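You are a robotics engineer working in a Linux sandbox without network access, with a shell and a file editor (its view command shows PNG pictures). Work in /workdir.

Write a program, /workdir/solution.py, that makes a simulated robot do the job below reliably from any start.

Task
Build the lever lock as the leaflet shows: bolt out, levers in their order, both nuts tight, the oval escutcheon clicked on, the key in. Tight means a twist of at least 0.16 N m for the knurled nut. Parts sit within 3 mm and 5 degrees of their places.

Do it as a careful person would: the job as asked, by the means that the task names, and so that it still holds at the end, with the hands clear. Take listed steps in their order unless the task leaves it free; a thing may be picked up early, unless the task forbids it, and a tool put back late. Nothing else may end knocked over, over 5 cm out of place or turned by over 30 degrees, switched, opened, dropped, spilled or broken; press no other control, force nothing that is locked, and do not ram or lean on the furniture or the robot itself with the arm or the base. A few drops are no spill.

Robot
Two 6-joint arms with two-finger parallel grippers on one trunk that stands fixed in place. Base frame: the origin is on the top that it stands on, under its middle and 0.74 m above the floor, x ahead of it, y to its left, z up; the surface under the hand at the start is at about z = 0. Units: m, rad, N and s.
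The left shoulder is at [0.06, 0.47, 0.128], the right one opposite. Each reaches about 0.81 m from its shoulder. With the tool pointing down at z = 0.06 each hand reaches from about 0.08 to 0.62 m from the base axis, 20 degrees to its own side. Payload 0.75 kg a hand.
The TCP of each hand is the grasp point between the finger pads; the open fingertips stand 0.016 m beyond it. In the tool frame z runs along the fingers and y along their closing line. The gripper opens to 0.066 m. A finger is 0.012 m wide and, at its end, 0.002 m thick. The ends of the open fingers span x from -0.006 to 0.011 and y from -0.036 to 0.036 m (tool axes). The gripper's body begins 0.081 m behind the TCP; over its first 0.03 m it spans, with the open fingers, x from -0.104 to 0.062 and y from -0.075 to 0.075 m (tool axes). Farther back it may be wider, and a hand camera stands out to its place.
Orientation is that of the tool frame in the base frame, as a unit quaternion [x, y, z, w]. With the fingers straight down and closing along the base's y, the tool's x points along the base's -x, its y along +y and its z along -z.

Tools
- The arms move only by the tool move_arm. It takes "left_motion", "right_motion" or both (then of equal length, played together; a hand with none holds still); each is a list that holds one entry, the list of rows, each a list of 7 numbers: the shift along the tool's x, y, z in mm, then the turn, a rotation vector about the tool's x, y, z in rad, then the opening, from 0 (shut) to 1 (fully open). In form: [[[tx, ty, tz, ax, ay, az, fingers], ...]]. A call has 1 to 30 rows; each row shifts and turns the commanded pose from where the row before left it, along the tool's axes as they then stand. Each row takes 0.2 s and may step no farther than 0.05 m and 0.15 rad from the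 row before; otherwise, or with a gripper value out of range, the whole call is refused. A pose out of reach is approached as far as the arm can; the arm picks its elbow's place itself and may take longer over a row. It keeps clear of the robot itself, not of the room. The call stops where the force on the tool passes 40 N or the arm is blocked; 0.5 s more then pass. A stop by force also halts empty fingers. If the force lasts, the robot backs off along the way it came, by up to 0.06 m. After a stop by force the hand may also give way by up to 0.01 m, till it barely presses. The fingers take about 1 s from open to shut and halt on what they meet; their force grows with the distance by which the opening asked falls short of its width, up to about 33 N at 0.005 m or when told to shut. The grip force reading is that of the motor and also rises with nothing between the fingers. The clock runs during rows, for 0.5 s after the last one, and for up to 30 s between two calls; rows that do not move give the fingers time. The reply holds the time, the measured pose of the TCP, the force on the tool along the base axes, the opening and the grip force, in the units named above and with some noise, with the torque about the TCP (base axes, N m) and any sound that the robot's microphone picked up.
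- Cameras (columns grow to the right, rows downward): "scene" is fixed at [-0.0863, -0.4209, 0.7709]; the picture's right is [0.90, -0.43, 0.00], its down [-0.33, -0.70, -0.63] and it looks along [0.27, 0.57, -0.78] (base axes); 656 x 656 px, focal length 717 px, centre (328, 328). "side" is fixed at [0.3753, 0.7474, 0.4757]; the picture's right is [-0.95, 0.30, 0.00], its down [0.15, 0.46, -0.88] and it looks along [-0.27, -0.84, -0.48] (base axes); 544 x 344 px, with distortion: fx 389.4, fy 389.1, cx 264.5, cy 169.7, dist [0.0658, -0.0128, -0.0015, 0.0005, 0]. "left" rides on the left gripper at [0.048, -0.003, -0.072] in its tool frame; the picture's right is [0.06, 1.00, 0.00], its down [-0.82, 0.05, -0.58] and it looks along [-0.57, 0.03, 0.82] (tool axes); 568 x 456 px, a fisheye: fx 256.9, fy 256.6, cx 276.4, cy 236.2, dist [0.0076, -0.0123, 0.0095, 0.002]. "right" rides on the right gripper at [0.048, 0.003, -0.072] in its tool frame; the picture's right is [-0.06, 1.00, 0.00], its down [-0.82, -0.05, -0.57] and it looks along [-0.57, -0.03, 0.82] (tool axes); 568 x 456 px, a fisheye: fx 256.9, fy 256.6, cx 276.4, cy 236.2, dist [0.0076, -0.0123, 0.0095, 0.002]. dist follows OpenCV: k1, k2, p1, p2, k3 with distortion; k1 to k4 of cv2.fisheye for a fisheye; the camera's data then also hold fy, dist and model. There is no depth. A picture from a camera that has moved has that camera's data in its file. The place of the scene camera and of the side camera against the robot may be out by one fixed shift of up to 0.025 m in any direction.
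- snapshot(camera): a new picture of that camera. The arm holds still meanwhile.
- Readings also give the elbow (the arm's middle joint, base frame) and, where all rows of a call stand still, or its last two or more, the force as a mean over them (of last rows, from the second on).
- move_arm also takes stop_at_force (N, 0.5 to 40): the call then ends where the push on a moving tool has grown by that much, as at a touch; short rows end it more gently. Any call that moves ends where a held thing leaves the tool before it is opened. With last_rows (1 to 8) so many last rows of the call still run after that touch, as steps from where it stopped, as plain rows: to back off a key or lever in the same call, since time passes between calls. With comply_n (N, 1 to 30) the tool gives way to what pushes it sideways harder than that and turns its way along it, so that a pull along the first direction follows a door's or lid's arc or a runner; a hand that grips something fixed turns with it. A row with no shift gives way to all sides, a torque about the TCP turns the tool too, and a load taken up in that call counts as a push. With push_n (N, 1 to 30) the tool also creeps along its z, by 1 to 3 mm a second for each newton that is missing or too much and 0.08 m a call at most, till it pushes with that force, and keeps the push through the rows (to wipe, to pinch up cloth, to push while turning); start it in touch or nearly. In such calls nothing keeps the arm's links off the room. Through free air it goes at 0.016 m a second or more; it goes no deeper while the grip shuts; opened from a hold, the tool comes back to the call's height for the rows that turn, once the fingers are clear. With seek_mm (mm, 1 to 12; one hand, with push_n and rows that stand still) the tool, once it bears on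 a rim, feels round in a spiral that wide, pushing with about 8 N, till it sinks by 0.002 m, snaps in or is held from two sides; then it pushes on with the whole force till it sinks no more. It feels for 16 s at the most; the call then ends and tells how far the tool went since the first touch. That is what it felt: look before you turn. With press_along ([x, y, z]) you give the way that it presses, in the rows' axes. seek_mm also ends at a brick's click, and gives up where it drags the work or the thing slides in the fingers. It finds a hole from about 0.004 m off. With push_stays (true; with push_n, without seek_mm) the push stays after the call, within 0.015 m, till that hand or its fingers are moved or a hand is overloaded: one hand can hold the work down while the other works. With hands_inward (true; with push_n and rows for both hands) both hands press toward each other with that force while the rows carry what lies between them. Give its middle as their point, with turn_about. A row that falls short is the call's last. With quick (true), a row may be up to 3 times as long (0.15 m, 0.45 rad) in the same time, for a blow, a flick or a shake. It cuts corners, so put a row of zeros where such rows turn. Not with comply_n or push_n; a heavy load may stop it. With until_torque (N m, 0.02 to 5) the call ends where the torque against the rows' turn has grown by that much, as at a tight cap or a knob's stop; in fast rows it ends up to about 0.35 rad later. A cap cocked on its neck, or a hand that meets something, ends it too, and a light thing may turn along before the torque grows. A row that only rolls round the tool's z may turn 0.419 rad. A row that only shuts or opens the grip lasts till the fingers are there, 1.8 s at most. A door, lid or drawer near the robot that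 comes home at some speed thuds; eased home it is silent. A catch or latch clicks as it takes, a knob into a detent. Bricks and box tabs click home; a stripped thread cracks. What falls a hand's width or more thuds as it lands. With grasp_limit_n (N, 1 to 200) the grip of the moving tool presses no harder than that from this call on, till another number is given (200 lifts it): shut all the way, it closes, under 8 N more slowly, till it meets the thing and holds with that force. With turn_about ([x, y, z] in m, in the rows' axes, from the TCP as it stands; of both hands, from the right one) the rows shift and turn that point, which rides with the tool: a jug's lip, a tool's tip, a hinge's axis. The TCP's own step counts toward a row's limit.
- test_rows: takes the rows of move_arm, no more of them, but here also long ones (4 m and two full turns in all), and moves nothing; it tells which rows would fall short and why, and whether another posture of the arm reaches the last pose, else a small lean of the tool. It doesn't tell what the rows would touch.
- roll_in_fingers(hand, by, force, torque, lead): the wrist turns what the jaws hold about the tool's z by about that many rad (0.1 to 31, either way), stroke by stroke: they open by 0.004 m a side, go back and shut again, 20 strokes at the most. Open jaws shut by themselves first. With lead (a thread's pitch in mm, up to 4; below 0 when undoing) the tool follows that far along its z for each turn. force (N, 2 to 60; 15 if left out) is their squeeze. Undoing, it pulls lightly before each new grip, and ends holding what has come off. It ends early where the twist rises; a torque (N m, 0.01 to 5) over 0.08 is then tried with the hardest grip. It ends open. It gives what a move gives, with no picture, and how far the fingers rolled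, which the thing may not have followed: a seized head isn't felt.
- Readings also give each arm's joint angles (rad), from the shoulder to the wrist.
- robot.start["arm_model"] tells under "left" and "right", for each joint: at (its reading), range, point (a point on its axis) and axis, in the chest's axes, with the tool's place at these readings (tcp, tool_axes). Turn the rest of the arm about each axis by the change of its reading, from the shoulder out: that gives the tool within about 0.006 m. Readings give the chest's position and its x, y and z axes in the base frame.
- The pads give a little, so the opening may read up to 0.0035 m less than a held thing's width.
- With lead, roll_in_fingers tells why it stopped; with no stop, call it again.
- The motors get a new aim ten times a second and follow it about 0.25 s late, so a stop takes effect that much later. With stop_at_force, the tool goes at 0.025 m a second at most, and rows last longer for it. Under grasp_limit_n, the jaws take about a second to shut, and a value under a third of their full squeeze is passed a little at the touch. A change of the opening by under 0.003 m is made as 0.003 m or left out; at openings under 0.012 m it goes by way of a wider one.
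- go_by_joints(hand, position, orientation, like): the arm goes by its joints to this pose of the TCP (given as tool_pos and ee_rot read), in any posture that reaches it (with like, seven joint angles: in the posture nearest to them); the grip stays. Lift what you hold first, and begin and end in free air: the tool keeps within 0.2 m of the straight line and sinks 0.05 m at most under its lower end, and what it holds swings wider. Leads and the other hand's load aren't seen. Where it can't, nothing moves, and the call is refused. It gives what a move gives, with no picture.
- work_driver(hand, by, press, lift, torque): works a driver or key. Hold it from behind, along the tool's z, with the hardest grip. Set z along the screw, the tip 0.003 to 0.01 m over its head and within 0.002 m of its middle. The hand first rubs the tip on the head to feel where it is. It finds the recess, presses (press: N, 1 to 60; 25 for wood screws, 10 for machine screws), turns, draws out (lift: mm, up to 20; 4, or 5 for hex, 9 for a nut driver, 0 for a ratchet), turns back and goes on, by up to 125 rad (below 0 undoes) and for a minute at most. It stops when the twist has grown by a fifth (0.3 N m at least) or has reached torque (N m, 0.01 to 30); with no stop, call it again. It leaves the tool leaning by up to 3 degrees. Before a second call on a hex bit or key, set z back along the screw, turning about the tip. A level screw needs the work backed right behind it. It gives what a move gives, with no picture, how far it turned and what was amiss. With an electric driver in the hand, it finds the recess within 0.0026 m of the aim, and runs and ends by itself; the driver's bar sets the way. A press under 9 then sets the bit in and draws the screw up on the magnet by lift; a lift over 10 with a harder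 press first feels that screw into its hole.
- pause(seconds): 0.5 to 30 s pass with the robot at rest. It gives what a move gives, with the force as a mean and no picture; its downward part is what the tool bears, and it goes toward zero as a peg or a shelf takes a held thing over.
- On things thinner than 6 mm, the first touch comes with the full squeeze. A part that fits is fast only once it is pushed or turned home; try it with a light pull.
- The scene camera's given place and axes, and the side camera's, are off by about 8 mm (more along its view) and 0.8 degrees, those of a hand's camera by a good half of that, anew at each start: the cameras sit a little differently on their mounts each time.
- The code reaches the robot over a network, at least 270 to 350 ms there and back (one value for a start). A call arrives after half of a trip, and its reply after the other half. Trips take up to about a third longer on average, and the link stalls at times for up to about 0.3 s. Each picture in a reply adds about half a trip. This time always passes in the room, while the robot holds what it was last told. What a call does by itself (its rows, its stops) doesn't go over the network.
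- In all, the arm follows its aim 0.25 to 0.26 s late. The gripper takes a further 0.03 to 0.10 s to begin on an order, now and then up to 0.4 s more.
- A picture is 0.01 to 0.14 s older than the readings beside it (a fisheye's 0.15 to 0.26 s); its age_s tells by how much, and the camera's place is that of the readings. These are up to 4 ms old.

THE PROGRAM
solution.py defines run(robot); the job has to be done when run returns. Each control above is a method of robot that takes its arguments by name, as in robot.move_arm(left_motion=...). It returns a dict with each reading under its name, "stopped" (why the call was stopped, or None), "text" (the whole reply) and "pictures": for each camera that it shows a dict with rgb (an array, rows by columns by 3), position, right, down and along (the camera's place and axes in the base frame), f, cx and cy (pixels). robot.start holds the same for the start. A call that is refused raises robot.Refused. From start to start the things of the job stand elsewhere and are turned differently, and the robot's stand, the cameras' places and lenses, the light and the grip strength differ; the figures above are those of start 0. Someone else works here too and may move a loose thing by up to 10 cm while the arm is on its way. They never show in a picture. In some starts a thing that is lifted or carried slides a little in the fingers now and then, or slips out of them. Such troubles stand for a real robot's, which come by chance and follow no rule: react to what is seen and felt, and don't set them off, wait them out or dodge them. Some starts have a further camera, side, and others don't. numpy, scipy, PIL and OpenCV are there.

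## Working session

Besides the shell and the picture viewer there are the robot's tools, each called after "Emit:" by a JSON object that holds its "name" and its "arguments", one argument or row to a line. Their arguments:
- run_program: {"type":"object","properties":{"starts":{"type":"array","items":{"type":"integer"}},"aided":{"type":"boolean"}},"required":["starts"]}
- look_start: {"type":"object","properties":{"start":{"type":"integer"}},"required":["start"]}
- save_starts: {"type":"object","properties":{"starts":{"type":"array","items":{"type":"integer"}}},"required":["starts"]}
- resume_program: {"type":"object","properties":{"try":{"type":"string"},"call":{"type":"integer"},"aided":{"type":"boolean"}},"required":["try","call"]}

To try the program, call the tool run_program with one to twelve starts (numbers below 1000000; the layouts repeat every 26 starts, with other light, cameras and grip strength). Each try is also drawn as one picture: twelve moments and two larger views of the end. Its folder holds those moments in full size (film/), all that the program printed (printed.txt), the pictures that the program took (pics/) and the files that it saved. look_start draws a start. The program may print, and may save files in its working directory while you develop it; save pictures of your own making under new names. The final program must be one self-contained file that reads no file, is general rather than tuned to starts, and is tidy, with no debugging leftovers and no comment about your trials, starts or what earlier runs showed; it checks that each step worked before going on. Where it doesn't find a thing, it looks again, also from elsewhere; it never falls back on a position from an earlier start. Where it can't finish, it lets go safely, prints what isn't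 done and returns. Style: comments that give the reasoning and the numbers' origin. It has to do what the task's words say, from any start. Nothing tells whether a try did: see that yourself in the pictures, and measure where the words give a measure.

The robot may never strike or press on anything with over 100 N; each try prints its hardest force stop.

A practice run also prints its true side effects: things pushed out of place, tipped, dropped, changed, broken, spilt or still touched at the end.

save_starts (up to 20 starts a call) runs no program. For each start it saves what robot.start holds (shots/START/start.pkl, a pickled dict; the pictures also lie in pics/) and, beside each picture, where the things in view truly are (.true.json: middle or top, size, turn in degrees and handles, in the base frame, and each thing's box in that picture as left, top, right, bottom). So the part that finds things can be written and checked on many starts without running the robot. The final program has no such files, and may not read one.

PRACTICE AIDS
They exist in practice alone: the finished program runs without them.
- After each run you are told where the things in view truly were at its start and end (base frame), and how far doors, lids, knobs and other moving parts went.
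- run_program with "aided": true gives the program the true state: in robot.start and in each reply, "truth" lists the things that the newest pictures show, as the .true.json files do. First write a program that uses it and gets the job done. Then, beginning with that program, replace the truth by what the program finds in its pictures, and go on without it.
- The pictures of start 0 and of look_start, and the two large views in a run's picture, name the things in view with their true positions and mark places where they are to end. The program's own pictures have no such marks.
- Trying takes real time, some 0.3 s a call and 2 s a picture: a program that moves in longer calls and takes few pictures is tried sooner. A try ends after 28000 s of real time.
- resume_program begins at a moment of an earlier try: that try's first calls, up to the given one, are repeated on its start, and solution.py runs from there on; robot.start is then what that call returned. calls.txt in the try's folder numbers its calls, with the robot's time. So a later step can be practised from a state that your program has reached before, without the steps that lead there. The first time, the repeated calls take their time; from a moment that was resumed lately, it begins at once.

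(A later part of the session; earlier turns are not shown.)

View /workdir/v/a.png

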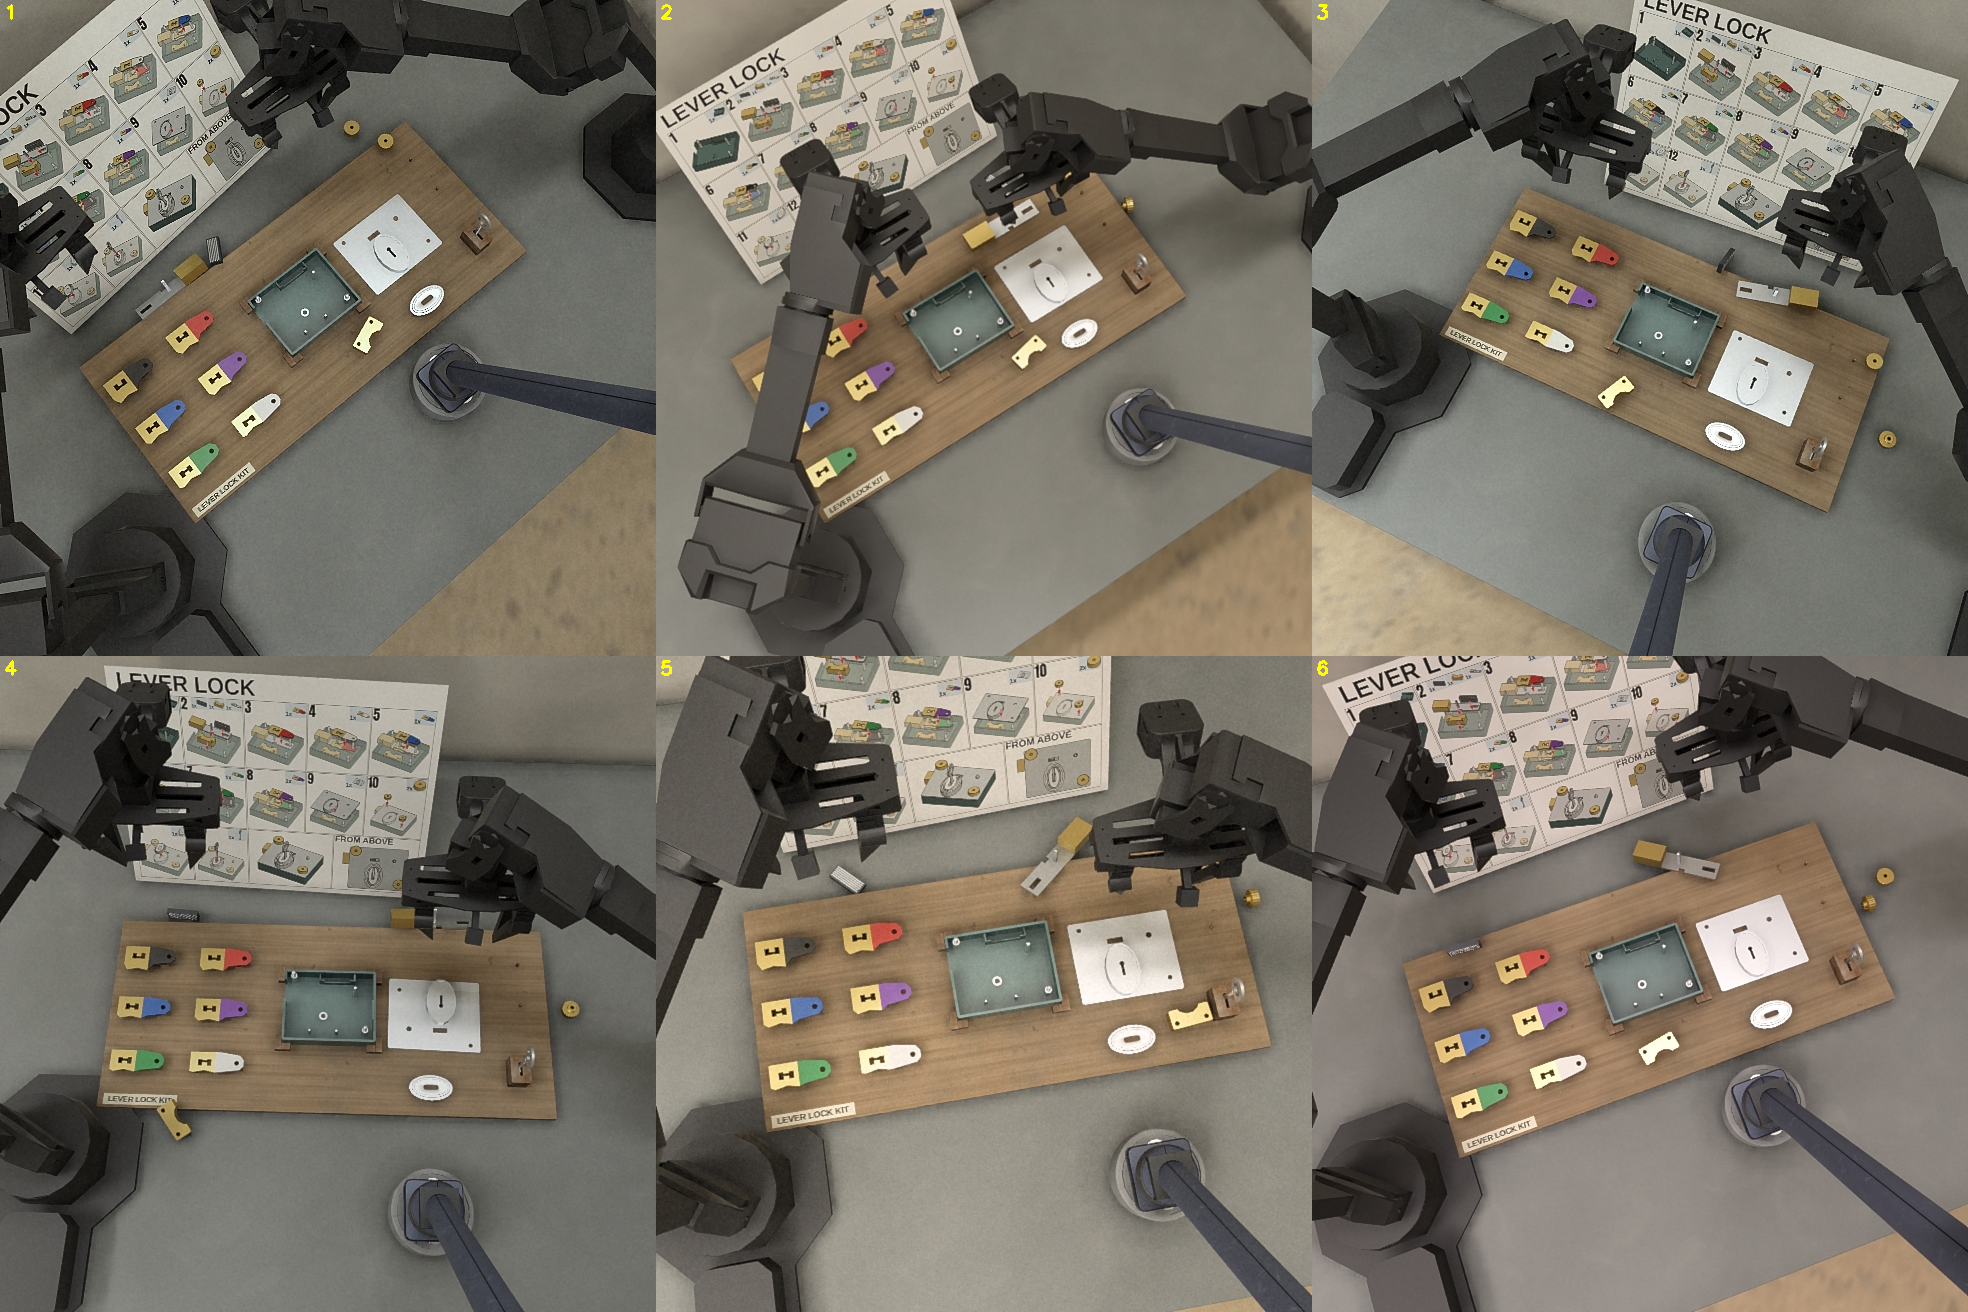

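```bash
cd /workdir; cat > truth.py <<'E'
import json,pickle,glob
def truth(s):
    T={}
    for f in glob.glob(f'/workdir/shots/{s}/pics/*.true.json'):
        for t in json.load(open(f))['things']:
            T[(t['name'],tuple(t['centre']))]=t
    return [T[k] for k in sorted(T)]
E
python3 - <<'E'
from truth import *
for name in ['lever lock case','lock kit board','lock leaflet','lock bolt','spring comb','ward block','knurled nut','lock cap','six-lever key','oval escutcheon']:
    print('=====',name)
    for s in range(26):
        print(s,' | '.join(f"{t['centre']} yaw {t['yaw']} tilt {t['tilt']} z {t['foot_top_z']}" for t in truth(s) if t['name']==name))
print(set(t['name'] for s in range(26) for t in truth(s)))
for s in range(26):
    T=truth(s)
    print(s,[(t['name'][:3],t['centre'][:2],t['yaw']) for t in T if 'tipped' in t['name']])
E
```

```text
===== lever lock case
0 [0.211, 0.08, 0.03] yaw -90.0 tilt 0 z [0.012, 0.048]
1 [0.211, 0.08, 0.03] yaw -90.0 tilt 0 z [0.012, 0.048]
2 [0.261, 0.13, 0.03] yaw -90.0 tilt 0 z [0.012, 0.048]
3 [0.261, 0.13, 0.03] yaw -90.0 tilt 0 z [0.012, 0.048]
4 [0.261, 0.13, 0.03] yaw -90.0 tilt 0 z [0.012, 0.048]
5 [0.261, 0.13, 0.03] yaw -90.0 tilt 0 z [0.012, 0.048]
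6 [0.211, 0.08, 0.03] yaw -90.0 tilt 0 z [0.012, 0.048]
7 [0.261, 0.13, 0.03] yaw -90.0 tilt 0 z [0.012, 0.048]
8 [0.261, 0.13, 0.03] yaw -90.0 tilt 0 z [0.012, 0.048]
9 [0.261, 0.13, 0.03] yaw -90.0 tilt 0 z [0.012, 0.048]
10 [0.211, 0.08, 0.03] yaw -90.0 tilt 0 z [0.012, 0.048]
11 [0.211, 0.08, 0.03] yaw -90.0 tilt 0 z [0.012, 0.048]
12 [0.261, 0.13, 0.03] yaw -90.0 tilt 0 z [0.012, 0.048]
13 [0.211, 0.08, 0.03] yaw -90.0 tilt 0 z [0.012, 0.048]
14 [0.261, 0.13, 0.03] yaw -90.0 tilt 0 z [0.012, 0.048]
15 [0.261, 0.13, 0.03] yaw -90.0 tilt 0 z [0.012, 0.048]
16 [0.261, 0.13, 0.03] yaw -90.0 tilt 0 z [0.012, 0.048]
17 [0.261, 0.13, 0.03] yaw -90.0 tilt 0 z [0.012, 0.048]
18 [0.261, 0.13, 0.03] yaw -90.0 tilt 0 z [0.012, 0.048]
19 [0.261, 0.13, 0.03] yaw -90.0 tilt 0 z [0.012, 0.048]
20 [0.211, 0.08, 0.03] yaw -90.0 tilt 0 z [0.012, 0.048]
21 [0.261, 0.13, 0.03] yaw -90.0 tilt 0 z [0.012, 0.048]
22 [0.211, 0.08, 0.03] yaw -90.0 tilt 0 z [0.012, 0.048]
23 [0.211, 0.08, 0.03] yaw -90.0 tilt 0 z [0.012, 0.048]
24 [0.211, 0.08, 0.03] yaw -90.0 tilt 0 z [0.012, 0.048]
25 [0.261, 0.13, 0.03] yaw -90.0 tilt 0 z [0.012, 0.048]
===== lock kit board
0 
1 [0.205, 0.08, 0.019] yaw -90.0 tilt 0 z [0.0, 0.038]
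2 [0.255, 0.13, 0.019] yaw -90.0 tilt 0 z [0.0, 0.038]
3 [0.255, 0.13, 0.019] yaw -90.0 tilt 0 z [0.0, 0.038]
4 [0.255, 0.13, 0.019] yaw -90.0 tilt 0 z [0.0, 0.038]
5 [0.255, 0.13, 0.019] yaw -90.0 tilt 0 z [0.0, 0.038]
6 
7 [0.255, 0.13, 0.019] yaw -90.0 tilt 0 z [0.0, 0.038]
8 [0.255, 0.13, 0.019] yaw -90.0 tilt 0 z [0.0, 0.038]
9 
10 [0.205, 0.08, 0.019] yaw -90.0 tilt 0 z [0.0, 0.038]
11 
12 [0.255, 0.13, 0.019] yaw -90.0 tilt 0 z [0.0, 0.038]
13 
14 [0.255, 0.13, 0.019] yaw -90.0 tilt 0 z [0.0, 0.038]
15 [0.255, 0.13, 0.019] yaw -90.0 tilt 0 z [0.0, 0.038]
16 [0.255, 0.13, 0.019] yaw -90.0 tilt 0 z [0.0, 0.038]
17 [0.255, 0.13, 0.019] yaw -90.0 tilt 0 z [0.0, 0.038]
18 [0.255, 0.13, 0.019] yaw -90.0 tilt 0 z [0.0, 0.038]
19 [0.255, 0.13, 0.019] yaw -90.0 tilt 0 z [0.0, 0.038]
20 
21 [0.255, 0.13, 0.019] yaw -90.0 tilt 0 z [0.0, 0.038]
22 
23 
24 
25 [0.255, 0.13, 0.019] yaw -90.0 tilt 0 z [0.0, 0.038]
===== lock leaflet
0 [0.508, 0.077, 0.133] yaw -87.0 tilt 0 z [0.0, 0.265]
1 
2 
3 
4 
5 
6 [0.528, 0.106, 0.133] yaw -88.0 tilt 0 z [0.0, 0.265]
7 
8 
9 [0.539, 0.182, 0.133] yaw -83.0 tilt 0 z [0.0, 0.265]
10 
11 [0.524, 0.044, 0.133] yaw -90.0 tilt 0 z [0.0, 0.265]
12 
13 [0.505, 0.15, 0.133] yaw -96.0 tilt 0 z [0.0, 0.265]
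14 
15 
16 
17 
18 
19 
20 [0.496, 0.042, 0.133] yaw -89.0 tilt 0 z [0.0, 0.265]
21 
22 [0.517, 0.054, 0.133] yaw -89.0 tilt 0 z [0.0, 0.265]
23 [0.505, 0.082, 0.133] yaw -93.0 tilt 0 z [0.0, 0.265]
24 [0.518, 0.097, 0.133] yaw -89.0 tilt 0 z [0.0, 0.265]
25 
===== lock bolt
0 [0.361, -0.003, 0.019] yaw 99.0 tilt 6 z [0.0, 0.038]
1 [0.356, 0.212, 0.018] yaw 92.0 tilt 28 z [0.0, 0.037]
2 [0.355, -0.003, 0.025] yaw -90.0 tilt 0 z [0.012, 0.038]
3 [0.382, 0.005, 0.025] yaw 104.0 tilt 0 z [0.012, 0.038]
4 [0.406, -0.014, 0.018] yaw -89.0 tilt 31 z [0.0, 0.036]
5 [0.395, 0.037, 0.024] yaw 131.0 tilt 14 z [0.0, 0.048]
6 [0.351, -0.016, 0.023] yaw -127.0 tilt 13 z [0.0, 0.046]
7 [0.363, -0.059, 0.025] yaw 76.0 tilt 0 z [0.012, 0.038]
8 [0.39, 0.006, 0.025] yaw 21.0 tilt 0 z [0.012, 0.038]
9 [0.355, -0.002, 0.025] yaw -90.0 tilt 0 z [0.012, 0.038]
10 [0.365, 0.014, 0.02] yaw -110.0 tilt 7 z [0.0, 0.041]
11 [0.305, -0.053, 0.025] yaw -90.0 tilt 0 z [0.012, 0.038]
12 [0.38, -0.044, 0.025] yaw 57.0 tilt 0 z [0.012, 0.038]
13 [0.34, -0.023, 0.025] yaw -73.0 tilt 0 z [0.012, 0.038]
14 [0.355, -0.002, 0.025] yaw -90.0 tilt 0 z [0.012, 0.038]
15 [0.389, -0.067, 0.026] yaw -165.0 tilt 13 z [0.0, 0.051]
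16 [0.423, 0.011, 0.013] yaw 108.0 tilt 0 z [0.0, 0.026]
17 [0.422, -0.068, 0.013] yaw 101.0 tilt 0 z [0.0, 0.026]
18 [0.425, -0.064, 0.013] yaw 87.0 tilt 0 z [0.0, 0.026]
19 [0.407, -0.112, 0.021] yaw -66.0 tilt 14 z [0.0, 0.043]
20 [0.305, -0.053, 0.025] yaw -90.0 tilt 0 z [0.012, 0.038]
21 [0.43, 0.084, 0.013] yaw 85.0 tilt 0 z [0.0, 0.026]
22 [0.324, -0.064, 0.025] yaw -98.0 tilt 0 z [0.012, 0.038]
23 [0.356, -0.009, 0.02] yaw 99.0 tilt 21 z [0.0, 0.04]
24 [0.362, -0.119, 0.02] yaw -104.0 tilt 7 z [0.0, 0.04]
25 [0.355, -0.002, 0.025] yaw -90.0 tilt 0 z [0.012, 0.038]
===== spring comb
0 [0.333, 0.146, 0.022] yaw -177.0 tilt 0 z [0.012, 0.031]
1 [0.357, 0.13, 0.011] yaw 152.0 tilt 98 z [0.0, 0.021]
2 [0.414, -0.037, 0.004] yaw 25.0 tilt 90 z [0.0, 0.007]
3 [0.402, 0.095, 0.017] yaw 173.0 tilt 24 z [0.0, 0.035]
4 [0.403, 0.345, 0.01] yaw -94.0 tilt 0 z [0.0, 0.019]
5 [0.412, 0.299, 0.004] yaw 45.0 tilt 90 z [0.0, 0.007]
6 [0.329, 0.294, 0.022] yaw 86.0 tilt 0 z [0.012, 0.031]
7 [0.431, 0.079, 0.01] yaw 34.0 tilt 0 z [0.0, 0.019]
8 [0.43, 0.121, 0.01] yaw -62.0 tilt 0 z [0.0, 0.019]
9 [0.379, 0.226, 0.022] yaw -37.0 tilt 0 z [0.012, 0.031]
10 [0.356, -0.09, 0.011] yaw 45.0 tilt 102 z [0.0, 0.021]
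11 [0.382, 0.078, 0.01] yaw 44.0 tilt 0 z [0.0, 0.019]
12 [0.369, 0.177, 0.022] yaw -70.0 tilt 0 z [0.012, 0.031]
13 [0.322, 0.106, 0.022] yaw 156.0 tilt 0 z [0.012, 0.031]
14 [0.418, 0.0, 0.01] yaw 175.0 tilt 0 z [0.0, 0.019]
15 [0.377, 0.23, 0.022] yaw 138.0 tilt 0 z [0.012, 0.031]
16 [0.386, 0.25, 0.022] yaw -162.0 tilt 0 z [0.012, 0.031]
17 [0.428, 0.34, 0.01] yaw 10.0 tilt 0 z [0.0, 0.019]
18 [0.409, 0.251, 0.004] yaw 102.0 tilt 90 z [0.0, 0.007]
19 [0.362, 0.148, 0.022] yaw -123.0 tilt 0 z [0.012, 0.031]
20 [0.362, 0.003, 0.004] yaw -69.0 tilt 90 z [0.0, 0.007]
21 [0.427, 0.336, 0.01] yaw 44.0 tilt 0 z [0.0, 0.019]
22 [0.385, -0.04, 0.01] yaw -85.0 tilt 0 z [0.0, 0.019]
23 [0.336, 0.128, 0.022] yaw 97.0 tilt 0 z [0.012, 0.031]
24 [0.388, 0.142, 0.01] yaw 113.0 tilt 0 z [0.0, 0.019]
25 [0.411, -0.039, 0.01] yaw 94.0 tilt 0 z [0.0, 0.019]
===== ward block
0 [0.086, 0.117, 0.02] yaw -167.0 tilt 1 z [0.012, 0.028]
1 [0.119, 0.042, 0.02] yaw 111.0 tilt 0 z [0.012, 0.028]
2 [0.17, 0.071, 0.02] yaw 102.0 tilt 0 z [0.012, 0.028]
3 [0.148, 0.157, 0.02] yaw 153.0 tilt 0 z [0.012, 0.028]
4 [0.106, 0.325, 0.015] yaw -144.0 tilt 18 z [0.0, 0.031]
5 [0.17, -0.078, 0.02] yaw -85.0 tilt 0 z [0.012, 0.028]
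6 [0.113, 0.097, 0.02] yaw 100.0 tilt 0 z [0.012, 0.028]
7 [0.105, 0.196, 0.015] yaw 41.0 tilt 19 z [0.0, 0.031]
8 [0.226, -0.168, 0.02] yaw 166.0 tilt 2 z [0.011, 0.029]
9 [0.127, 0.295, 0.02] yaw 89.0 tilt 0 z [0.012, 0.028]
10 [0.086, -0.172, 0.02] yaw 91.0 tilt 0 z [0.012, 0.028]
11 [0.113, 0.106, 0.02] yaw 74.0 tilt 0 z [0.012, 0.028]
12 [0.165, -0.077, 0.02] yaw -115.0 tilt 0 z [0.012, 0.028]
13 [0.059, 0.34, 0.016] yaw -42.0 tilt 20 z [0.0, 0.032]
14 [0.114, -0.133, 0.018] yaw 113.0 tilt 34 z [0.0, 0.036]
15 [0.124, 0.33, 0.02] yaw -172.0 tilt 2 z [0.011, 0.028]
16 [0.148, 0.078, 0.02] yaw -111.0 tilt 0 z [0.012, 0.028]
17 [0.147, -0.154, 0.02] yaw -1.0 tilt 0 z [0.012, 0.028]
18 [0.147, 0.09, 0.02] yaw -34.0 tilt 0 z [0.012, 0.028]
19 [0.176, 0.096, 0.02] yaw -99.0 tilt 0 z [0.012, 0.028]
20 [0.061, 0.144, 0.017] yaw -172.0 tilt 22 z [0.0, 0.033]
21 [0.112, -0.066, 0.017] yaw -175.0 tilt 23 z [0.0, 0.034]
22 [0.063, -0.239, 0.014] yaw 79.0 tilt 16 z [0.0, 0.028]
23 [0.069, -0.227, 0.008] yaw -53.0 tilt 0 z [0.0, 0.016]
24 [0.128, 0.1, 0.02] yaw -111.0 tilt 0 z [0.012, 0.028]
25 [0.112, 0.249, 0.017] yaw 58.0 tilt 26 z [0.0, 0.034]
===== knurled nut
0 [0.21, -0.272, 0.007] yaw 146.0 tilt 0 z [0.0, 0.014] | [0.237, -0.252, 0.007] yaw 69.0 tilt 180 z [0.0, 0.014]
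1 [0.328, -0.169, 0.019] yaw 53.0 tilt 0 z [0.012, 0.026] | [0.382, -0.149, 0.007] yaw 12.0 tilt 0 z [0.0, 0.014]
2 [0.283, -0.178, 0.012] yaw 159.0 tilt 90 z [-0.005, 0.029] | [0.363, -0.134, 0.019] yaw -123.0 tilt 0 z [0.012, 0.026]
3 [0.249, -0.213, 0.007] yaw 103.0 tilt 180 z [0.0, 0.014] | [0.342, -0.157, 0.019] yaw 50.0 tilt 0 z [0.012, 0.026]
4 [0.274, -0.203, 0.007] yaw 25.0 tilt 180 z [0.0, 0.014] | [0.421, -0.136, 0.007] yaw -28.0 tilt 180 z [0.0, 0.014]
5 [0.304, -0.19, 0.011] yaw 180.0 tilt 90 z [-0.005, 0.027] | [0.416, -0.128, 0.007] yaw 162.0 tilt 0 z [0.0, 0.014]
6 [0.203, -0.238, 0.011] yaw 178.0 tilt 90 z [-0.005, 0.027] | [0.231, -0.277, 0.007] yaw -114.0 tilt 0 z [0.0, 0.014]
7 [0.241, -0.15, 0.019] yaw 75.0 tilt 0 z [0.012, 0.026] | [0.309, -0.183, 0.007] yaw -149.0 tilt 0 z [0.0, 0.014]
8 [0.283, -0.143, 0.019] yaw 64.0 tilt 0 z [0.012, 0.026] | [0.439, -0.121, 0.007] yaw -13.0 tilt 0 z [0.0, 0.014]
9 [0.247, -0.144, 0.019] yaw -118.0 tilt 0 z [0.012, 0.026] | [0.416, -0.117, 0.007] yaw -161.0 tilt 0 z [0.0, 0.014]
10 [0.228, -0.245, 0.007] yaw 41.0 tilt 180 z [0.0, 0.014] | [0.24, -0.272, 0.007] yaw 118.0 tilt 0 z [0.0, 0.014]
11 [0.201, -0.184, 0.019] yaw -3.0 tilt 0 z [0.012, 0.026] | [0.316, -0.162, 0.019] yaw -146.0 tilt 0 z [0.012, 0.026]
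12 [0.296, -0.166, 0.019] yaw -29.0 tilt 0 z [0.012, 0.026] | [0.378, -0.139, 0.019] yaw -102.0 tilt 0 z [0.012, 0.026]
13 [0.231, -0.253, 0.007] yaw -162.0 tilt 0 z [0.0, 0.014] | [0.333, -0.151, 0.019] yaw 60.0 tilt 0 z [0.012, 0.026]
14 [0.233, -0.13, 0.019] yaw 176.0 tilt 0 z [0.012, 0.026] | [0.431, -0.135, 0.007] yaw -105.0 tilt 0 z [0.0, 0.014]
15 [0.241, -0.18, 0.011] yaw 165.0 tilt 90 z [-0.005, 0.027] | [0.372, -0.142, 0.019] yaw -96.0 tilt 0 z [0.012, 0.026]
16 [0.376, -0.127, 0.019] yaw 52.0 tilt 0 z [0.012, 0.026] | [0.424, -0.122, 0.007] yaw 152.0 tilt 0 z [0.0, 0.014]
17 [0.248, -0.22, 0.007] yaw 18.0 tilt 0 z [0.0, 0.014] | [0.293, -0.111, 0.019] yaw -26.0 tilt 0 z [0.012, 0.026]
18 [0.242, -0.223, 0.007] yaw 52.0 tilt 0 z [0.0, 0.014] | [0.243, -0.115, 0.019] yaw -70.0 tilt 0 z [0.012, 0.026]
19 [0.261, -0.151, 0.019] yaw 175.0 tilt 0 z [0.012, 0.026] | [0.309, -0.164, 0.019] yaw -147.0 tilt 0 z [0.012, 0.026]
20 [0.193, -0.198, 0.019] yaw 35.0 tilt 0 z [0.012, 0.026] | [0.201, -0.268, 0.007] yaw 121.0 tilt 0 z [0.0, 0.014]
21 [0.328, -0.217, 0.007] yaw -106.0 tilt 180 z [0.0, 0.014] | [0.412, -0.148, 0.011] yaw -98.0 tilt 90 z [-0.005, 0.027]
22 [0.206, -0.237, 0.007] yaw 25.0 tilt 0 z [0.0, 0.014] | [0.384, -0.148, 0.007] yaw -141.0 tilt 0 z [0.0, 0.014]
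23 [0.19, -0.242, 0.007] yaw 164.0 tilt 0 z [0.0, 0.014] | [0.33, -0.166, 0.019] yaw 77.0 tilt 0 z [0.012, 0.026]
24 [0.208, -0.163, 0.019] yaw -1.0 tilt 0 z [0.012, 0.026] | [0.291, -0.159, 0.019] yaw 145.0 tilt 0 z [0.012, 0.026]
25 [0.241, -0.184, 0.007] yaw 140.0 tilt 0 z [0.0, 0.014] | [0.312, -0.111, 0.019] yaw -179.0 tilt 0 z [0.012, 0.026]
===== lock cap
0 [0.206, -0.07, 0.019] yaw -90.0 tilt 0 z [0.012, 0.027]
1 [0.206, -0.07, 0.019] yaw -90.0 tilt 0 z [0.012, 0.027]
2 [0.256, -0.02, 0.019] yaw -90.0 tilt 0 z [0.012, 0.027]
3 [0.256, -0.02, 0.019] yaw -90.0 tilt 0 z [0.012, 0.027]
4 [0.258, -0.013, 0.019] yaw 88.0 tilt 0 z [0.012, 0.027]
5 [0.256, -0.02, 0.019] yaw -90.0 tilt 0 z [0.012, 0.027]
6 [0.206, -0.07, 0.019] yaw -90.0 tilt 0 z [0.012, 0.027]
7 [0.256, -0.02, 0.019] yaw -90.0 tilt 0 z [0.012, 0.027]
8 [0.256, -0.02, 0.019] yaw -90.0 tilt 0 z [0.012, 0.027]
9 [0.256, -0.02, 0.019] yaw -90.0 tilt 0 z [0.012, 0.027]
10 [0.206, -0.07, 0.019] yaw -90.0 tilt 0 z [0.012, 0.027]
11 [0.206, -0.07, 0.019] yaw -90.0 tilt 0 z [0.012, 0.027]
12 [0.256, -0.02, 0.019] yaw -90.0 tilt 0 z [0.012, 0.027]
13 [0.206, -0.07, 0.019] yaw -90.0 tilt 0 z [0.012, 0.027]
14 [0.256, -0.02, 0.019] yaw -90.0 tilt 0 z [0.012, 0.027]
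15 [0.256, -0.02, 0.019] yaw -90.0 tilt 0 z [0.012, 0.027]
16 [0.268, -0.051, 0.019] yaw -2.0 tilt 0 z [0.012, 0.027]
17 [0.256, -0.02, 0.019] yaw -90.0 tilt 0 z [0.012, 0.027]
18 [0.256, -0.02, 0.019] yaw -90.0 tilt 0 z [0.012, 0.027]
19 [0.256, -0.02, 0.019] yaw -90.0 tilt 0 z [0.012, 0.027]
20 [0.206, -0.07, 0.019] yaw -90.0 tilt 0 z [0.012, 0.027]
21 [0.256, -0.02, 0.019] yaw -90.0 tilt 0 z [0.012, 0.027]
22 [0.206, -0.07, 0.019] yaw -90.0 tilt 0 z [0.012, 0.027]
23 [0.206, -0.07, 0.019] yaw -90.0 tilt 0 z [0.012, 0.027]
24 [0.206, -0.07, 0.019] yaw -90.0 tilt 0 z [0.012, 0.027]
25 [0.256, -0.02, 0.019] yaw -90.0 tilt 0 z [0.012, 0.027]
===== six-lever key
0 [0.133, -0.17, 0.054] yaw -90.0 tilt 2 z [0.012, 0.097]
1 [0.133, -0.17, 0.054] yaw -90.0 tilt 2 z [0.012, 0.097]
2 [0.183, -0.12, 0.054] yaw -90.0 tilt 2 z [0.012, 0.097]
3 [0.183, -0.12, 0.054] yaw -90.0 tilt 2 z [0.012, 0.097]
4 [0.183, -0.12, 0.054] yaw -90.0 tilt 2 z [0.012, 0.097]
5 [0.183, -0.12, 0.054] yaw -90.0 tilt 2 z [0.012, 0.097]
6 [0.133, -0.17, 0.054] yaw -90.0 tilt 2 z [0.012, 0.097]
7 [0.183, -0.12, 0.054] yaw -90.0 tilt 2 z [0.012, 0.097]
8 [0.183, -0.12, 0.054] yaw -90.0 tilt 2 z [0.012, 0.097]
9 [0.183, -0.12, 0.054] yaw -90.0 tilt 2 z [0.012, 0.097]
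10 [0.133, -0.17, 0.054] yaw -90.0 tilt 2 z [0.012, 0.097]
11 [0.133, -0.17, 0.054] yaw -90.0 tilt 2 z [0.012, 0.097]
12 [0.183, -0.12, 0.054] yaw -90.0 tilt 2 z [0.012, 0.097]
13 [0.133, -0.17, 0.054] yaw -90.0 tilt 2 z [0.012, 0.097]
14 [0.183, -0.12, 0.054] yaw -90.0 tilt 2 z [0.012, 0.097]
15 [0.183, -0.12, 0.054] yaw -90.0 tilt 2 z [0.012, 0.097]
16 [0.183, -0.12, 0.054] yaw -90.0 tilt 2 z [0.012, 0.097]
17 [0.183, -0.12, 0.054] yaw -90.0 tilt 2 z [0.012, 0.097]
18 [0.183, -0.12, 0.054] yaw -90.0 tilt 2 z [0.012, 0.097]
19 [0.183, -0.12, 0.054] yaw -90.0 tilt 2 z [0.012, 0.097]
20 [0.133, -0.17, 0.054] yaw -90.0 tilt 2 z [0.012, 0.097]
21 [0.183, -0.12, 0.054] yaw -90.0 tilt 2 z [0.012, 0.097]
22 [0.133, -0.17, 0.054] yaw -90.0 tilt 2 z [0.012, 0.097]
23 [0.133, -0.17, 0.054] yaw -90.0 tilt 2 z [0.012, 0.097]
24 [0.133, -0.17, 0.054] yaw -90.0 tilt 2 z [0.012, 0.097]
25 [0.183, -0.12, 0.054] yaw -90.0 tilt 2 z [0.012, 0.097]
===== oval escutcheon
0 [0.105, -0.055, 0.024] yaw 0.0 tilt 0 z [0.022, 0.025]
1 [0.105, -0.055, 0.024] yaw 0.0 tilt 0 z [0.022, 0.025]
2 [0.155, -0.005, 0.024] yaw 0.0 tilt 0 z [0.022, 0.025]
3 [0.155, -0.005, 0.024] yaw 0.0 tilt 0 z [0.022, 0.025]
4 [0.155, -0.005, 0.024] yaw 0.0 tilt 0 z [0.022, 0.025]
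5 [0.155, -0.005, 0.024] yaw 0.0 tilt 0 z [0.022, 0.025]
6 [0.105, -0.055, 0.024] yaw 0.0 tilt 0 z [0.022, 0.025]
7 [0.155, -0.005, 0.024] yaw 0.0 tilt 0 z [0.022, 0.025]
8 [0.155, -0.005, 0.024] yaw 0.0 tilt 0 z [0.022, 0.025]
9 [0.155, -0.005, 0.024] yaw 0.0 tilt 0 z [0.022, 0.025]
10 [0.105, -0.055, 0.024] yaw 0.0 tilt 0 z [0.022, 0.025]
11 [0.105, -0.055, 0.024] yaw 0.0 tilt 0 z [0.022, 0.025]
12 [0.155, -0.005, 0.024] yaw 0.0 tilt 0 z [0.022, 0.025]
13 [0.105, -0.055, 0.024] yaw 0.0 tilt 0 z [0.022, 0.025]
14 [0.155, -0.005, 0.024] yaw 0.0 tilt 0 z [0.022, 0.025]
15 [0.155, -0.005, 0.024] yaw 0.0 tilt 0 z [0.022, 0.025]
16 [0.155, -0.005, 0.024] yaw 0.0 tilt 0 z [0.022, 0.025]
17 [0.155, -0.005, 0.024] yaw 0.0 tilt 0 z [0.022, 0.025]
18 [0.155, -0.005, 0.024] yaw 0.0 tilt 0 z [0.022, 0.025]
19 [0.155, -0.005, 0.024] yaw 0.0 tilt 0 z [0.022, 0.025]
20 [0.105, -0.055, 0.024] yaw 0.0 tilt 0 z [0.022, 0.025]
21 [0.155, -0.005, 0.024] yaw 0.0 tilt 0 z [0.022, 0.025]
22 [0.105, -0.055, 0.024] yaw 0.0 tilt 0 z [0.022, 0.025]
23 [0.105, -0.055, 0.024] yaw 0.0 tilt 0 z [0.022, 0.025]
24 [0.105, -0.055, 0.024] yaw 0.0 tilt 0 z [0.022, 0.025]
25 [0.155, -0.005, 0.024] yaw 0.0 tilt 0 z [0.022, 0.025]
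{'purple-tipped lever', 'lock leaflet', 'red-tipped lever', 'ward block', 'six-lever key', 'white-tipped lever', 'spring comb', 'knurled nut', 'green-tipped lever', 'lock kit board', 'lock cap', 'oval escutcheon', 'lever lock case', 'lock bolt', 'black-tipped lever', 'blue-tipped lever'}
0 [('bla', [0.277, 0.331], -90.0), ('blu', [0.204, 0.331], -90.0), ('gre', [0.13, 0.331], -90.0), ('pur', [0.203, 0.226], -90.0), ('red', [0.278, 0.226], -90.0), ('whi', [0.131, 0.226], -90.0)]
1 [('bla', [0.276, 0.331], -90.0), ('blu', [0.204, 0.331], -90.0), ('gre', [0.13, 0.331], -90.0), ('pur', [0.203, 0.226], -90.0), ('red', [0.277, 0.226], -90.0), ('whi', [0.13, 0.226], -90.0)]
2 [('bla', [0.327, 0.381], -90.0), ('blu', [0.254, 0.381], -90.0), ('gre', [0.18, 0.381], -90.0), ('pur', [0.253, 0.276], -90.0), ('red', [0.328, 0.276], -90.0), ('whi', [0.181, 0.276], -90.0)]
3 [('bla', [0.327, 0.381], -90.0), ('blu', [0.254, 0.381], -90.0), ('gre', [0.18, 0.381], -90.0), ('pur', [0.253, 0.276], -90.0), ('red', [0.328, 0.276], -90.0), ('whi', [0.181, 0.276], -90.0)]
4 [('bla', [0.327, 0.381], -90.0), ('blu', [0.254, 0.381], -90.0), ('gre', [0.18, 0.381], -90.0), ('pur', [0.253, 0.276], -90.0), ('red', [0.328, 0.276], -90.0), ('whi', [0.181, 0.276], -90.0)]
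5 [('bla', [0.326, 0.381], -90.0), ('blu', [0.254, 0.381], -90.0), ('gre', [0.18, 0.381], -90.0), ('pur', [0.253, 0.276], -90.0), ('red', [0.327, 0.276], -90.0), ('whi', [0.18, 0.276], -90.0)]
6 [('bla', [0.277, 0.331], -90.0), ('blu', [0.204, 0.331], -90.0), ('gre', [0.13, 0.331], -90.0), ('pur', [0.203, 0.226], -90.0), ('red', [0.278, 0.226], -90.0), ('whi', [0.131, 0.226], -90.0)]
7 [('bla', [0.327, 0.381], -90.0), ('blu', [0.254, 0.381], -90.0), ('gre', [0.18, 0.381], -90.0), ('pur', [0.253, 0.276], -90.0), ('red', [0.328, 0.276], -90.0), ('whi', [0.181, 0.276], -90.0)]
8 [('bla', [0.327, 0.381], -90.0), ('blu', [0.254, 0.381], -90.0), ('gre', [0.18, 0.381], -90.0), ('pur', [0.253, 0.276], -90.0), ('red', [0.328, 0.276], -90.0), ('whi', [0.181, 0.276], -90.0)]
9 [('bla', [0.327, 0.381], -90.0), ('blu', [0.254, 0.381], -90.0), ('gre', [0.18, 0.381], -90.0), ('pur', [0.253, 0.276], -90.0), ('red', [0.328, 0.276], -90.0), ('whi', [0.181, 0.276], -90.0)]
10 [('bla', [0.277, 0.331], -90.0), ('blu', [0.204, 0.331], -90.0), ('gre', [0.13, 0.331], -90.0), ('pur', [0.203, 0.226], -90.0), ('red', [0.278, 0.226], -90.0), ('whi', [0.131, 0.226], -90.0)]
11 [('bla', [0.277, 0.331], -90.0), ('blu', [0.204, 0.331], -90.0), ('gre', [0.13, 0.331], -90.0), ('pur', [0.203, 0.226], -90.0), ('red', [0.278, 0.226], -90.0), ('whi', [0.131, 0.226], -90.0)]
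12 [('bla', [0.327, 0.381], -90.0), ('blu', [0.254, 0.381], -90.0), ('gre', [0.18, 0.381], -90.0), ('pur', [0.253, 0.276], -90.0), ('red', [0.328, 0.276], -90.0), ('whi', [0.181, 0.276], -90.0)]
13 [('bla', [0.277, 0.331], -90.0), ('blu', [0.204, 0.331], -90.0), ('gre', [0.13, 0.331], -90.0), ('pur', [0.203, 0.226], -90.0), ('red', [0.278, 0.226], -90.0), ('whi', [0.131, 0.226], -90.0)]
14 [('bla', [0.327, 0.381], -90.0), ('blu', [0.254, 0.381], -90.0), ('gre', [0.18, 0.381], -90.0), ('pur', [0.253, 0.276], -90.0), ('red', [0.328, 0.276], -90.0), ('whi', [0.181, 0.276], -90.0)]
15 [('bla', [0.327, 0.381], -90.0), ('blu', [0.254, 0.381], -90.0), ('gre', [0.18, 0.381], -90.0), ('pur', [0.253, 0.276], -90.0), ('red', [0.327, 0.276], -90.0), ('whi', [0.18, 0.276], -90.0)]
16 [('bla', [0.327, 0.381], -90.0), ('blu', [0.254, 0.381], -90.0), ('gre', [0.18, 0.381], -90.0), ('pur', [0.253, 0.276], -90.0), ('red', [0.328, 0.276], -90.0), ('whi', [0.181, 0.276], -90.0)]
17 [('bla', [0.327, 0.381], -90.0), ('blu', [0.254, 0.381], -90.0), ('gre', [0.18, 0.381], -90.0), ('pur', [0.253, 0.276], -90.0), ('red', [0.327, 0.276], -90.0), ('whi', [0.181, 0.276], -90.0)]
18 [('bla', [0.327, 0.381], -90.0), ('blu', [0.254, 0.381], -90.0), ('gre', [0.18, 0.381], -90.0), ('pur', [0.253, 0.276], -90.0), ('red', [0.328, 0.276], -90.0), ('whi', [0.181, 0.276], -90.0)]
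19 [('bla', [0.327, 0.381], -90.0), ('blu', [0.254, 0.381], -90.0), ('gre', [0.18, 0.381], -90.0), ('pur', [0.253, 0.276], -90.0), ('red', [0.328, 0.276], -90.0), ('whi', [0.181, 0.276], -90.0)]
20 [('bla', [0.277, 0.331], -90.0), ('blu', [0.204, 0.331], -90.0), ('gre', [0.13, 0.331], -90.0), ('pur', [0.203, 0.226], -90.0), ('red', [0.278, 0.226], -90.0), ('whi', [0.131, 0.226], -90.0)]
21 [('bla', [0.327, 0.381], -90.0), ('blu', [0.254, 0.381], -90.0), ('gre', [0.18, 0.381], -90.0), ('pur', [0.253, 0.276], -90.0), ('red', [0.328, 0.276], -90.0), ('whi', [0.181, 0.276], -90.0)]
22 [('bla', [0.277, 0.331], -90.0), ('blu', [0.204, 0.331], -90.0), ('gre', [0.13, 0.331], -90.0), ('pur', [0.203, 0.226], -90.0), ('red', [0.278, 0.226], -90.0), ('whi', [0.131, 0.226], -90.0)]
23 [('bla', [0.277, 0.331], -90.0), ('blu', [0.204, 0.331], -90.0), ('gre', [0.13, 0.331], -90.0), ('pur', [0.203, 0.226], -90.0), ('red', [0.278, 0.226], -90.0), ('whi', [0.131, 0.226], -90.0)]
24 [('bla', [0.277, 0.331], -90.0), ('blu', [0.204, 0.331], -90.0), ('gre', [0.13, 0.331], -90.0), ('pur', [0.203, 0.226], -90.0), ('red', [0.278, 0.226], -90.0), ('whi', [0.131, 0.226], -90.0)]
25 [('bla', [0.327, 0.381], -90.0), ('blu', [0.254, 0.381], -90.0), ('gre', [0.18, 0.381], -90.0), ('pur', [0.253, 0.276], -90.0), ('red', [0.328, 0.276], -90.0), ('whi', [0.181, 0.276], -90.0)]
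```

Emit:
{"name": "look_start", "arguments": {
  "start": 4
}}

```text
time_s: 0.0
left_tool_pos: [0.3303, 0.3133, 0.2927]
left_ee_rot: [0.001, 1.0, 0.005, -0.008]
left_wrist_force: [-0.6, 0.1, 0.2]
left_torque: [0.01, 0.0, -0.01]
left_opening: 0.0659
left_finger_force: 0.0
left_joint angles: [0.527, -0.122, 0.0, 1.494, 0.0, 1.791, 0.524]
left_elbow: [0.0791, 0.4589, 0.433]
right_tool_pos: [0.2868, -0.0153, 0.2203]
right_ee_rot: [-0.004, 1.0, -0.01, -0.005]
right_wrist_force: [-0.1, 0.5, 0.3]
right_torque: [-0.02, 0.02, 0.04]
right_opening: 0.0659
right_finger_force: 0.1
right_joint angles: [1.108, 0.632, 0.0, 0.653, 0.002, 1.881, 1.098]
right_elbow: [0.1599, -0.2689, 0.335]
chest position: [0.0001, 0.0001, 0.1279]
chest axes: [[1.0, -0.0002, 0.0], [0.0002, 1.0, 0.0], [0.0, 0.0, 1.0]]
pictures: runs/003_start4/pics/000_scene.png, runs/003_start4/pics/000_right.png, runs/003_start4/pics/000_left.png, runs/003_start4/pics/000_side.png
```

View /workdir/runs/003_start4/pics/000_scene.png

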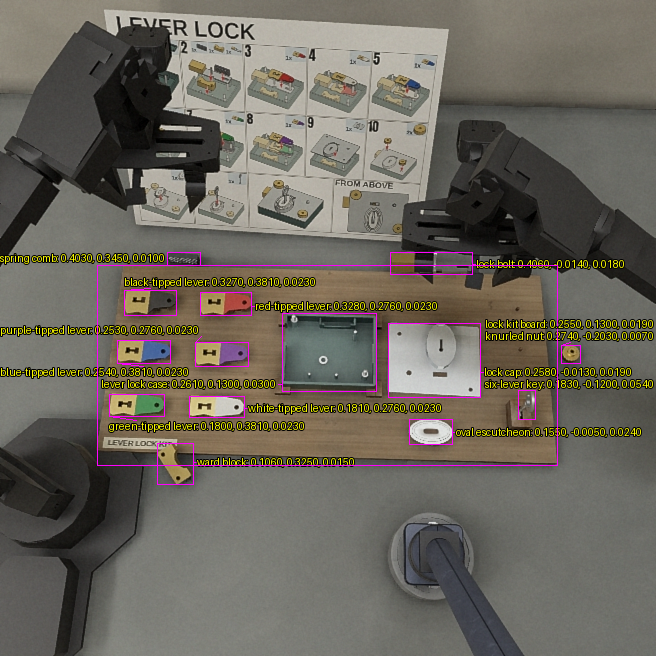

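```bash
cd /workdir; mkdir -p src; cat > src/ex_base.py <<'E'
import numpy as np, cv2, pickle, time
from scipy.spatial.transform import Rotation as Rot
np.set_printoptions(precision=4, suppress=True, linewidth=150)
DOWN = np.diag([-1., 1., -1.])
def rz(a): return Rot.from_rotvec([0,0,a]).as_matrix()
def ry(a): return Rot.from_rotvec([0,a,0]).as_matrix()
def rx(a): return Rot.from_rotvec([a,0,0]).as_matrix()
D=np.radians
class Ex:
    def __init__(s, robot):
        s.r=robot; s.last=robot.start; s.log=[]; s.open={'left':1.,'right':1.}
    def pose(s,h):
        return np.array(s.last[h+'_tool_pos']), Rot.from_quat(s.last[h+'_ee_rot']).as_matrix()
    def rec(s,rep,tag=''):
        if 'left_tool_pos' in rep: s.last=rep
        s.log.append((tag,rep)); return rep
    def rows(s,h,p1,R1,step=0.04,rstep=0.14,g=None):
        p0,R0=s.pose(h)
        rv=Rot.from_matrix(R0.T@R1).as_rotvec()
        n=int(max(1,np.ceil(np.linalg.norm(p1-p0)/step),np.ceil(np.linalg.norm(rv)/rstep)))
        rows=[];R=R0
        for i in range(n):
            rows.append([*(R.T@(p1-p0)/n*1000),*(rv/n),s.open[h]])
            R=R@Rot.from_rotvec(rv/n).as_matrix()
        return [[float(v) for v in r] for r in rows]
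    def go(s,h,p,R,tag='',**k):
        rows=s.rows(h,np.array(p,float),R)
        for i in range(0,len(rows),30):
            rep=s.rec(s.r.move_arm(**{h+'_motion':[rows[i:i+30]]},**k),tag)
        q,Q=s.pose(h)
        print(tag,h,'t',rep['time_s'],'err',(q-p)*1000,np.degrees(Rot.from_matrix(Q@R.T).as_rotvec()),rep['stopped'],list(rep['pictures']))
        return rep
    def snap(s,c,tag=''):
        return s.rec(s.r.snapshot(camera=c),tag)
    def save(s,n='log.pkl'):
        pickle.dump(s.log,open(n,'wb'))
E
cat > src/ex1.py <<'E'
def run(robot):
    e=Ex(robot)
    print([m for m in dir(robot) if not m.startswith('_')])
    import os; print(os.getcwd(), os.listdir('.'))
    for i in range(2):
        t=time.time()
        rep=e.rec(robot.move_arm(left_motion=[[[0,0,0,0,0,0,1]]]))
        print(time.time()-t, rep['left_tool_pos'],rep['left_ee_rot'],list(rep['pictures']))
    print(rep['text']); print(list(rep))
    t=time.time(); rep=e.snap('left'); print(time.time()-t,rep['text'],list(rep))
    e.go('right',[0.3,-0.3,0.22],DOWN)
    e.snap('scene')
    # leaflet: plane from (0.41,z0) to (0.60,z0.265)
    n=np.array([-0.808,0,0.589])
    R=ry(D(-20))@DOWN
    cam=np.array([0.048,-0.003,-0.072])
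    for (u,y) in [(0.72,0.22),(0.72,0.14),(0.72,0.06),(0.72,-0.03),(0.45,-0.03),(0.45,0.08),(0.45,0.2),(0.18,0.2),(0.18,0.08),(0.18,-0.03)]:
        P=np.array([0.42+0.18*u,y,0.265*u])
        c=P+n*0.135
        e.go('left',c-R@cam,R,'leaf')
        e.snap('left','leaf')
    e.save()
E
cat src/ex_base.py src/ex1.py > solution.py
```

```text
(no output)
```

Emit:
{"name": "run_program", "arguments": {
  "starts": [0],
  "aided": true
}}

```text
start 0: the program ran to its end; ended at 25 s after 25 calls; force stops 0; side effects: none; picture: runs/004_start0/film.png
truly, at the start (base frame, m): lock bolt middle [0.361, -0.003, 0.019], turned 99.0 degrees; red-tipped lever middle [0.278, 0.226, 0.023], turned -90.0 degrees; white-tipped lever middle [0.131, 0.226, 0.023], turned -90.0 degrees; blue-tipped lever middle [0.204, 0.331, 0.023], turned -90.0 degrees; black-tipped lever middle [0.277, 0.331, 0.023], turned -90.0 degrees; green-tipped lever middle [0.13, 0.331, 0.023], turned -90.0 degrees; purple-tipped lever middle [0.203, 0.226, 0.023], turned -90.0 degrees; spring comb middle [0.333, 0.146, 0.022], turned -177.0 degrees; ward block middle [0.086, 0.117, 0.02], turned -167.0 degrees; lock cap middle [0.206, -0.07, 0.019], turned -90.0 degrees; six-lever key middle [0.133, -0.17, 0.054], turned -90.0 degrees; knurled nut middle [0.237, -0.252, 0.007], turned 69.0 degrees; knurled nut middle [0.21, -0.272, 0.007], turned 146.0 degrees; oval escutcheon middle [0.105, -0.055, 0.024], turned 0.0 degrees; lock leaflet middle [0.508, 0.077, 0.133], turned -87.0 degrees; lever lock case middle [0.211, 0.08, 0.03], turned -90.0 degrees
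truly, at the end (base frame, m): lock bolt middle [0.361, -0.003, 0.019], turned 99.0 degrees; red-tipped lever middle [0.278, 0.226, 0.023], turned -90.0 degrees; white-tipped lever middle [0.131, 0.226, 0.023], turned -90.0 degrees; blue-tipped lever middle [0.204, 0.331, 0.023], turned -90.0 degrees; black-tipped lever middle [0.277, 0.331, 0.023], turned -90.0 degrees; green-tipped lever middle [0.13, 0.331, 0.023], turned -90.0 degrees; purple-tipped lever middle [0.203, 0.226, 0.023], turned -90.0 degrees; spring comb middle [0.333, 0.146, 0.022], turned -177.0 degrees; ward block middle [0.086, 0.117, 0.02], turned -167.0 degrees; lock cap middle [0.206, -0.07, 0.019], turned -90.0 degrees; six-lever key middle [0.133, -0.17, 0.054], turned -90.0 degrees; knurled nut middle [0.237, -0.252, 0.007], turned 69.0 degrees; knurled nut middle [0.21, -0.272, 0.007], turned 146.0 degrees; oval escutcheon middle [0.105, -0.055, 0.024], turned 0.0 degrees; lock leaflet middle [0.511, 0.074, 0.133], turned -88.0 degrees; lever lock case middle [0.211, 0.08, 0.03], turned -90.0 degrees
'Refused', 'start']
/workdir/runs/004_start0 ['.link', 'solution.py', 'printed.txt', 'pics']
1.0038633346557617 [0.3019, 0.1854, 0.2844] [0.002, 1.0, 0.009, -0.007] []
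1.0612127780914307 [0.302, 0.1854, 0.2844] [0.002, 1.0, 0.009, -0.007] []
time_s: 2.0
left_tool_pos: [0.302, 0.1854, 0.2844]
left_ee_rot: [0.002, 1.0, 0.009, -0.007]
left_wrist_force: [-0.5, 1.2, -0.5]
left_mean force: [-0.8, 1.27, -0.53]
left_torque: [-0.04, -0.01, 0.0]
left_opening: 0.066
left_finger_force: 0.0
left_joint angles: [0.866, 0.084, 0.0, 1.279, 0.0, 1.801, 0.862]
left_elbow: [0.1151, 0.406, 0.4221]
right_tool_pos: [0.342, -0.084, 0.2203]
right_ee_rot: [-0.004, 1.0, -0.009, -0.005]
right_wrist_force: [1.4, 1.8, 0.9]
right_mean force: [1.51, 1.69, 1.32]
right_torque: [-0.03, 0.06, 0.04]
right_opening: 0.066
right_finger_force: 0.0
right_joint angles: [0.941, 0.459, 0.0, 0.946, -0.002, 1.758, 0.932]
right_elbow: [0.17, -0.32, 0.371]
left joints allow a turn about the tool's z of: [3.84, -2.094]
chest position: [-0.0001, 0.0, 0.1281]
chest axes: [[1.0, 0.0, 0.0], [0.0, 1.0, 0.0], [0.0, 0.0, 1.0]]
['stopped', 'text', 'time_s', 'left_tool_pos', 'left_ee_rot', 'left_wrist_force', 'left_mean force', 'left_torque', 'left_opening', 'left_finger_force', 'left_joint angles', 'left_elbow', 'right_tool_pos', 'right_ee_rot', 'right_wrist_force', 'right_mean force', 'right_torque', 'right_opening', 'right_finger_force', 'right_joint angles', 'right_elbow', "left joints allow a turn about the tool's z of", 'chest position', 'chest axes', 'truth', 'pictures']
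1.7738971710205078 taken ['stopped', 'text', 'taken', 'truth', 'pictures']
 right t 4.5 err [-0.8  3.2  1.3] [ 0.3438  0.3438 -0.2292] None []
leaf left t 7.1 err [-7.0507  3.1    -1.6741] [-0.1726  1.      0.3187] None []
leaf left t 9.1 err [ 3.4493 -1.8     0.7259] [ 0.2124 -0.2816 -0.5446] None []
leaf left t 11.0 err [ 3.6493 29.6     5.3259] [-0.5842 -1.0915  0.0134] None []
leaf left t 12.6 err [  4.0493 119.4     -1.0741] [-0.1128 -0.6199 -0.0199] None []
leaf left t 14.1 err [ 47.8493 113.2     65.1759] [ 0.2258 -0.2816  0.0398] None []
leaf left t 16.2 err [ -0.6507  -2.     -12.1241] [0.8099 0.8869 0.0264] None []
leaf left t 18.3 err [-0.4507 -5.6     4.4759] [-0.8492 -0.8453  0.1992] None []
leaf left t 20.3 err [5.0493 3.8    1.7259] [-0.1859  0.077  -0.2655] None []
leaf left t 22.4 err [-2.8507  3.3     4.2259] [ 0.2456 -0.5072 -0.0731] None []
leaf left t 24.6 err [ 1.1493 -5.1     1.8259] [ 0.2392 -0.1687  0.6243] None []
```

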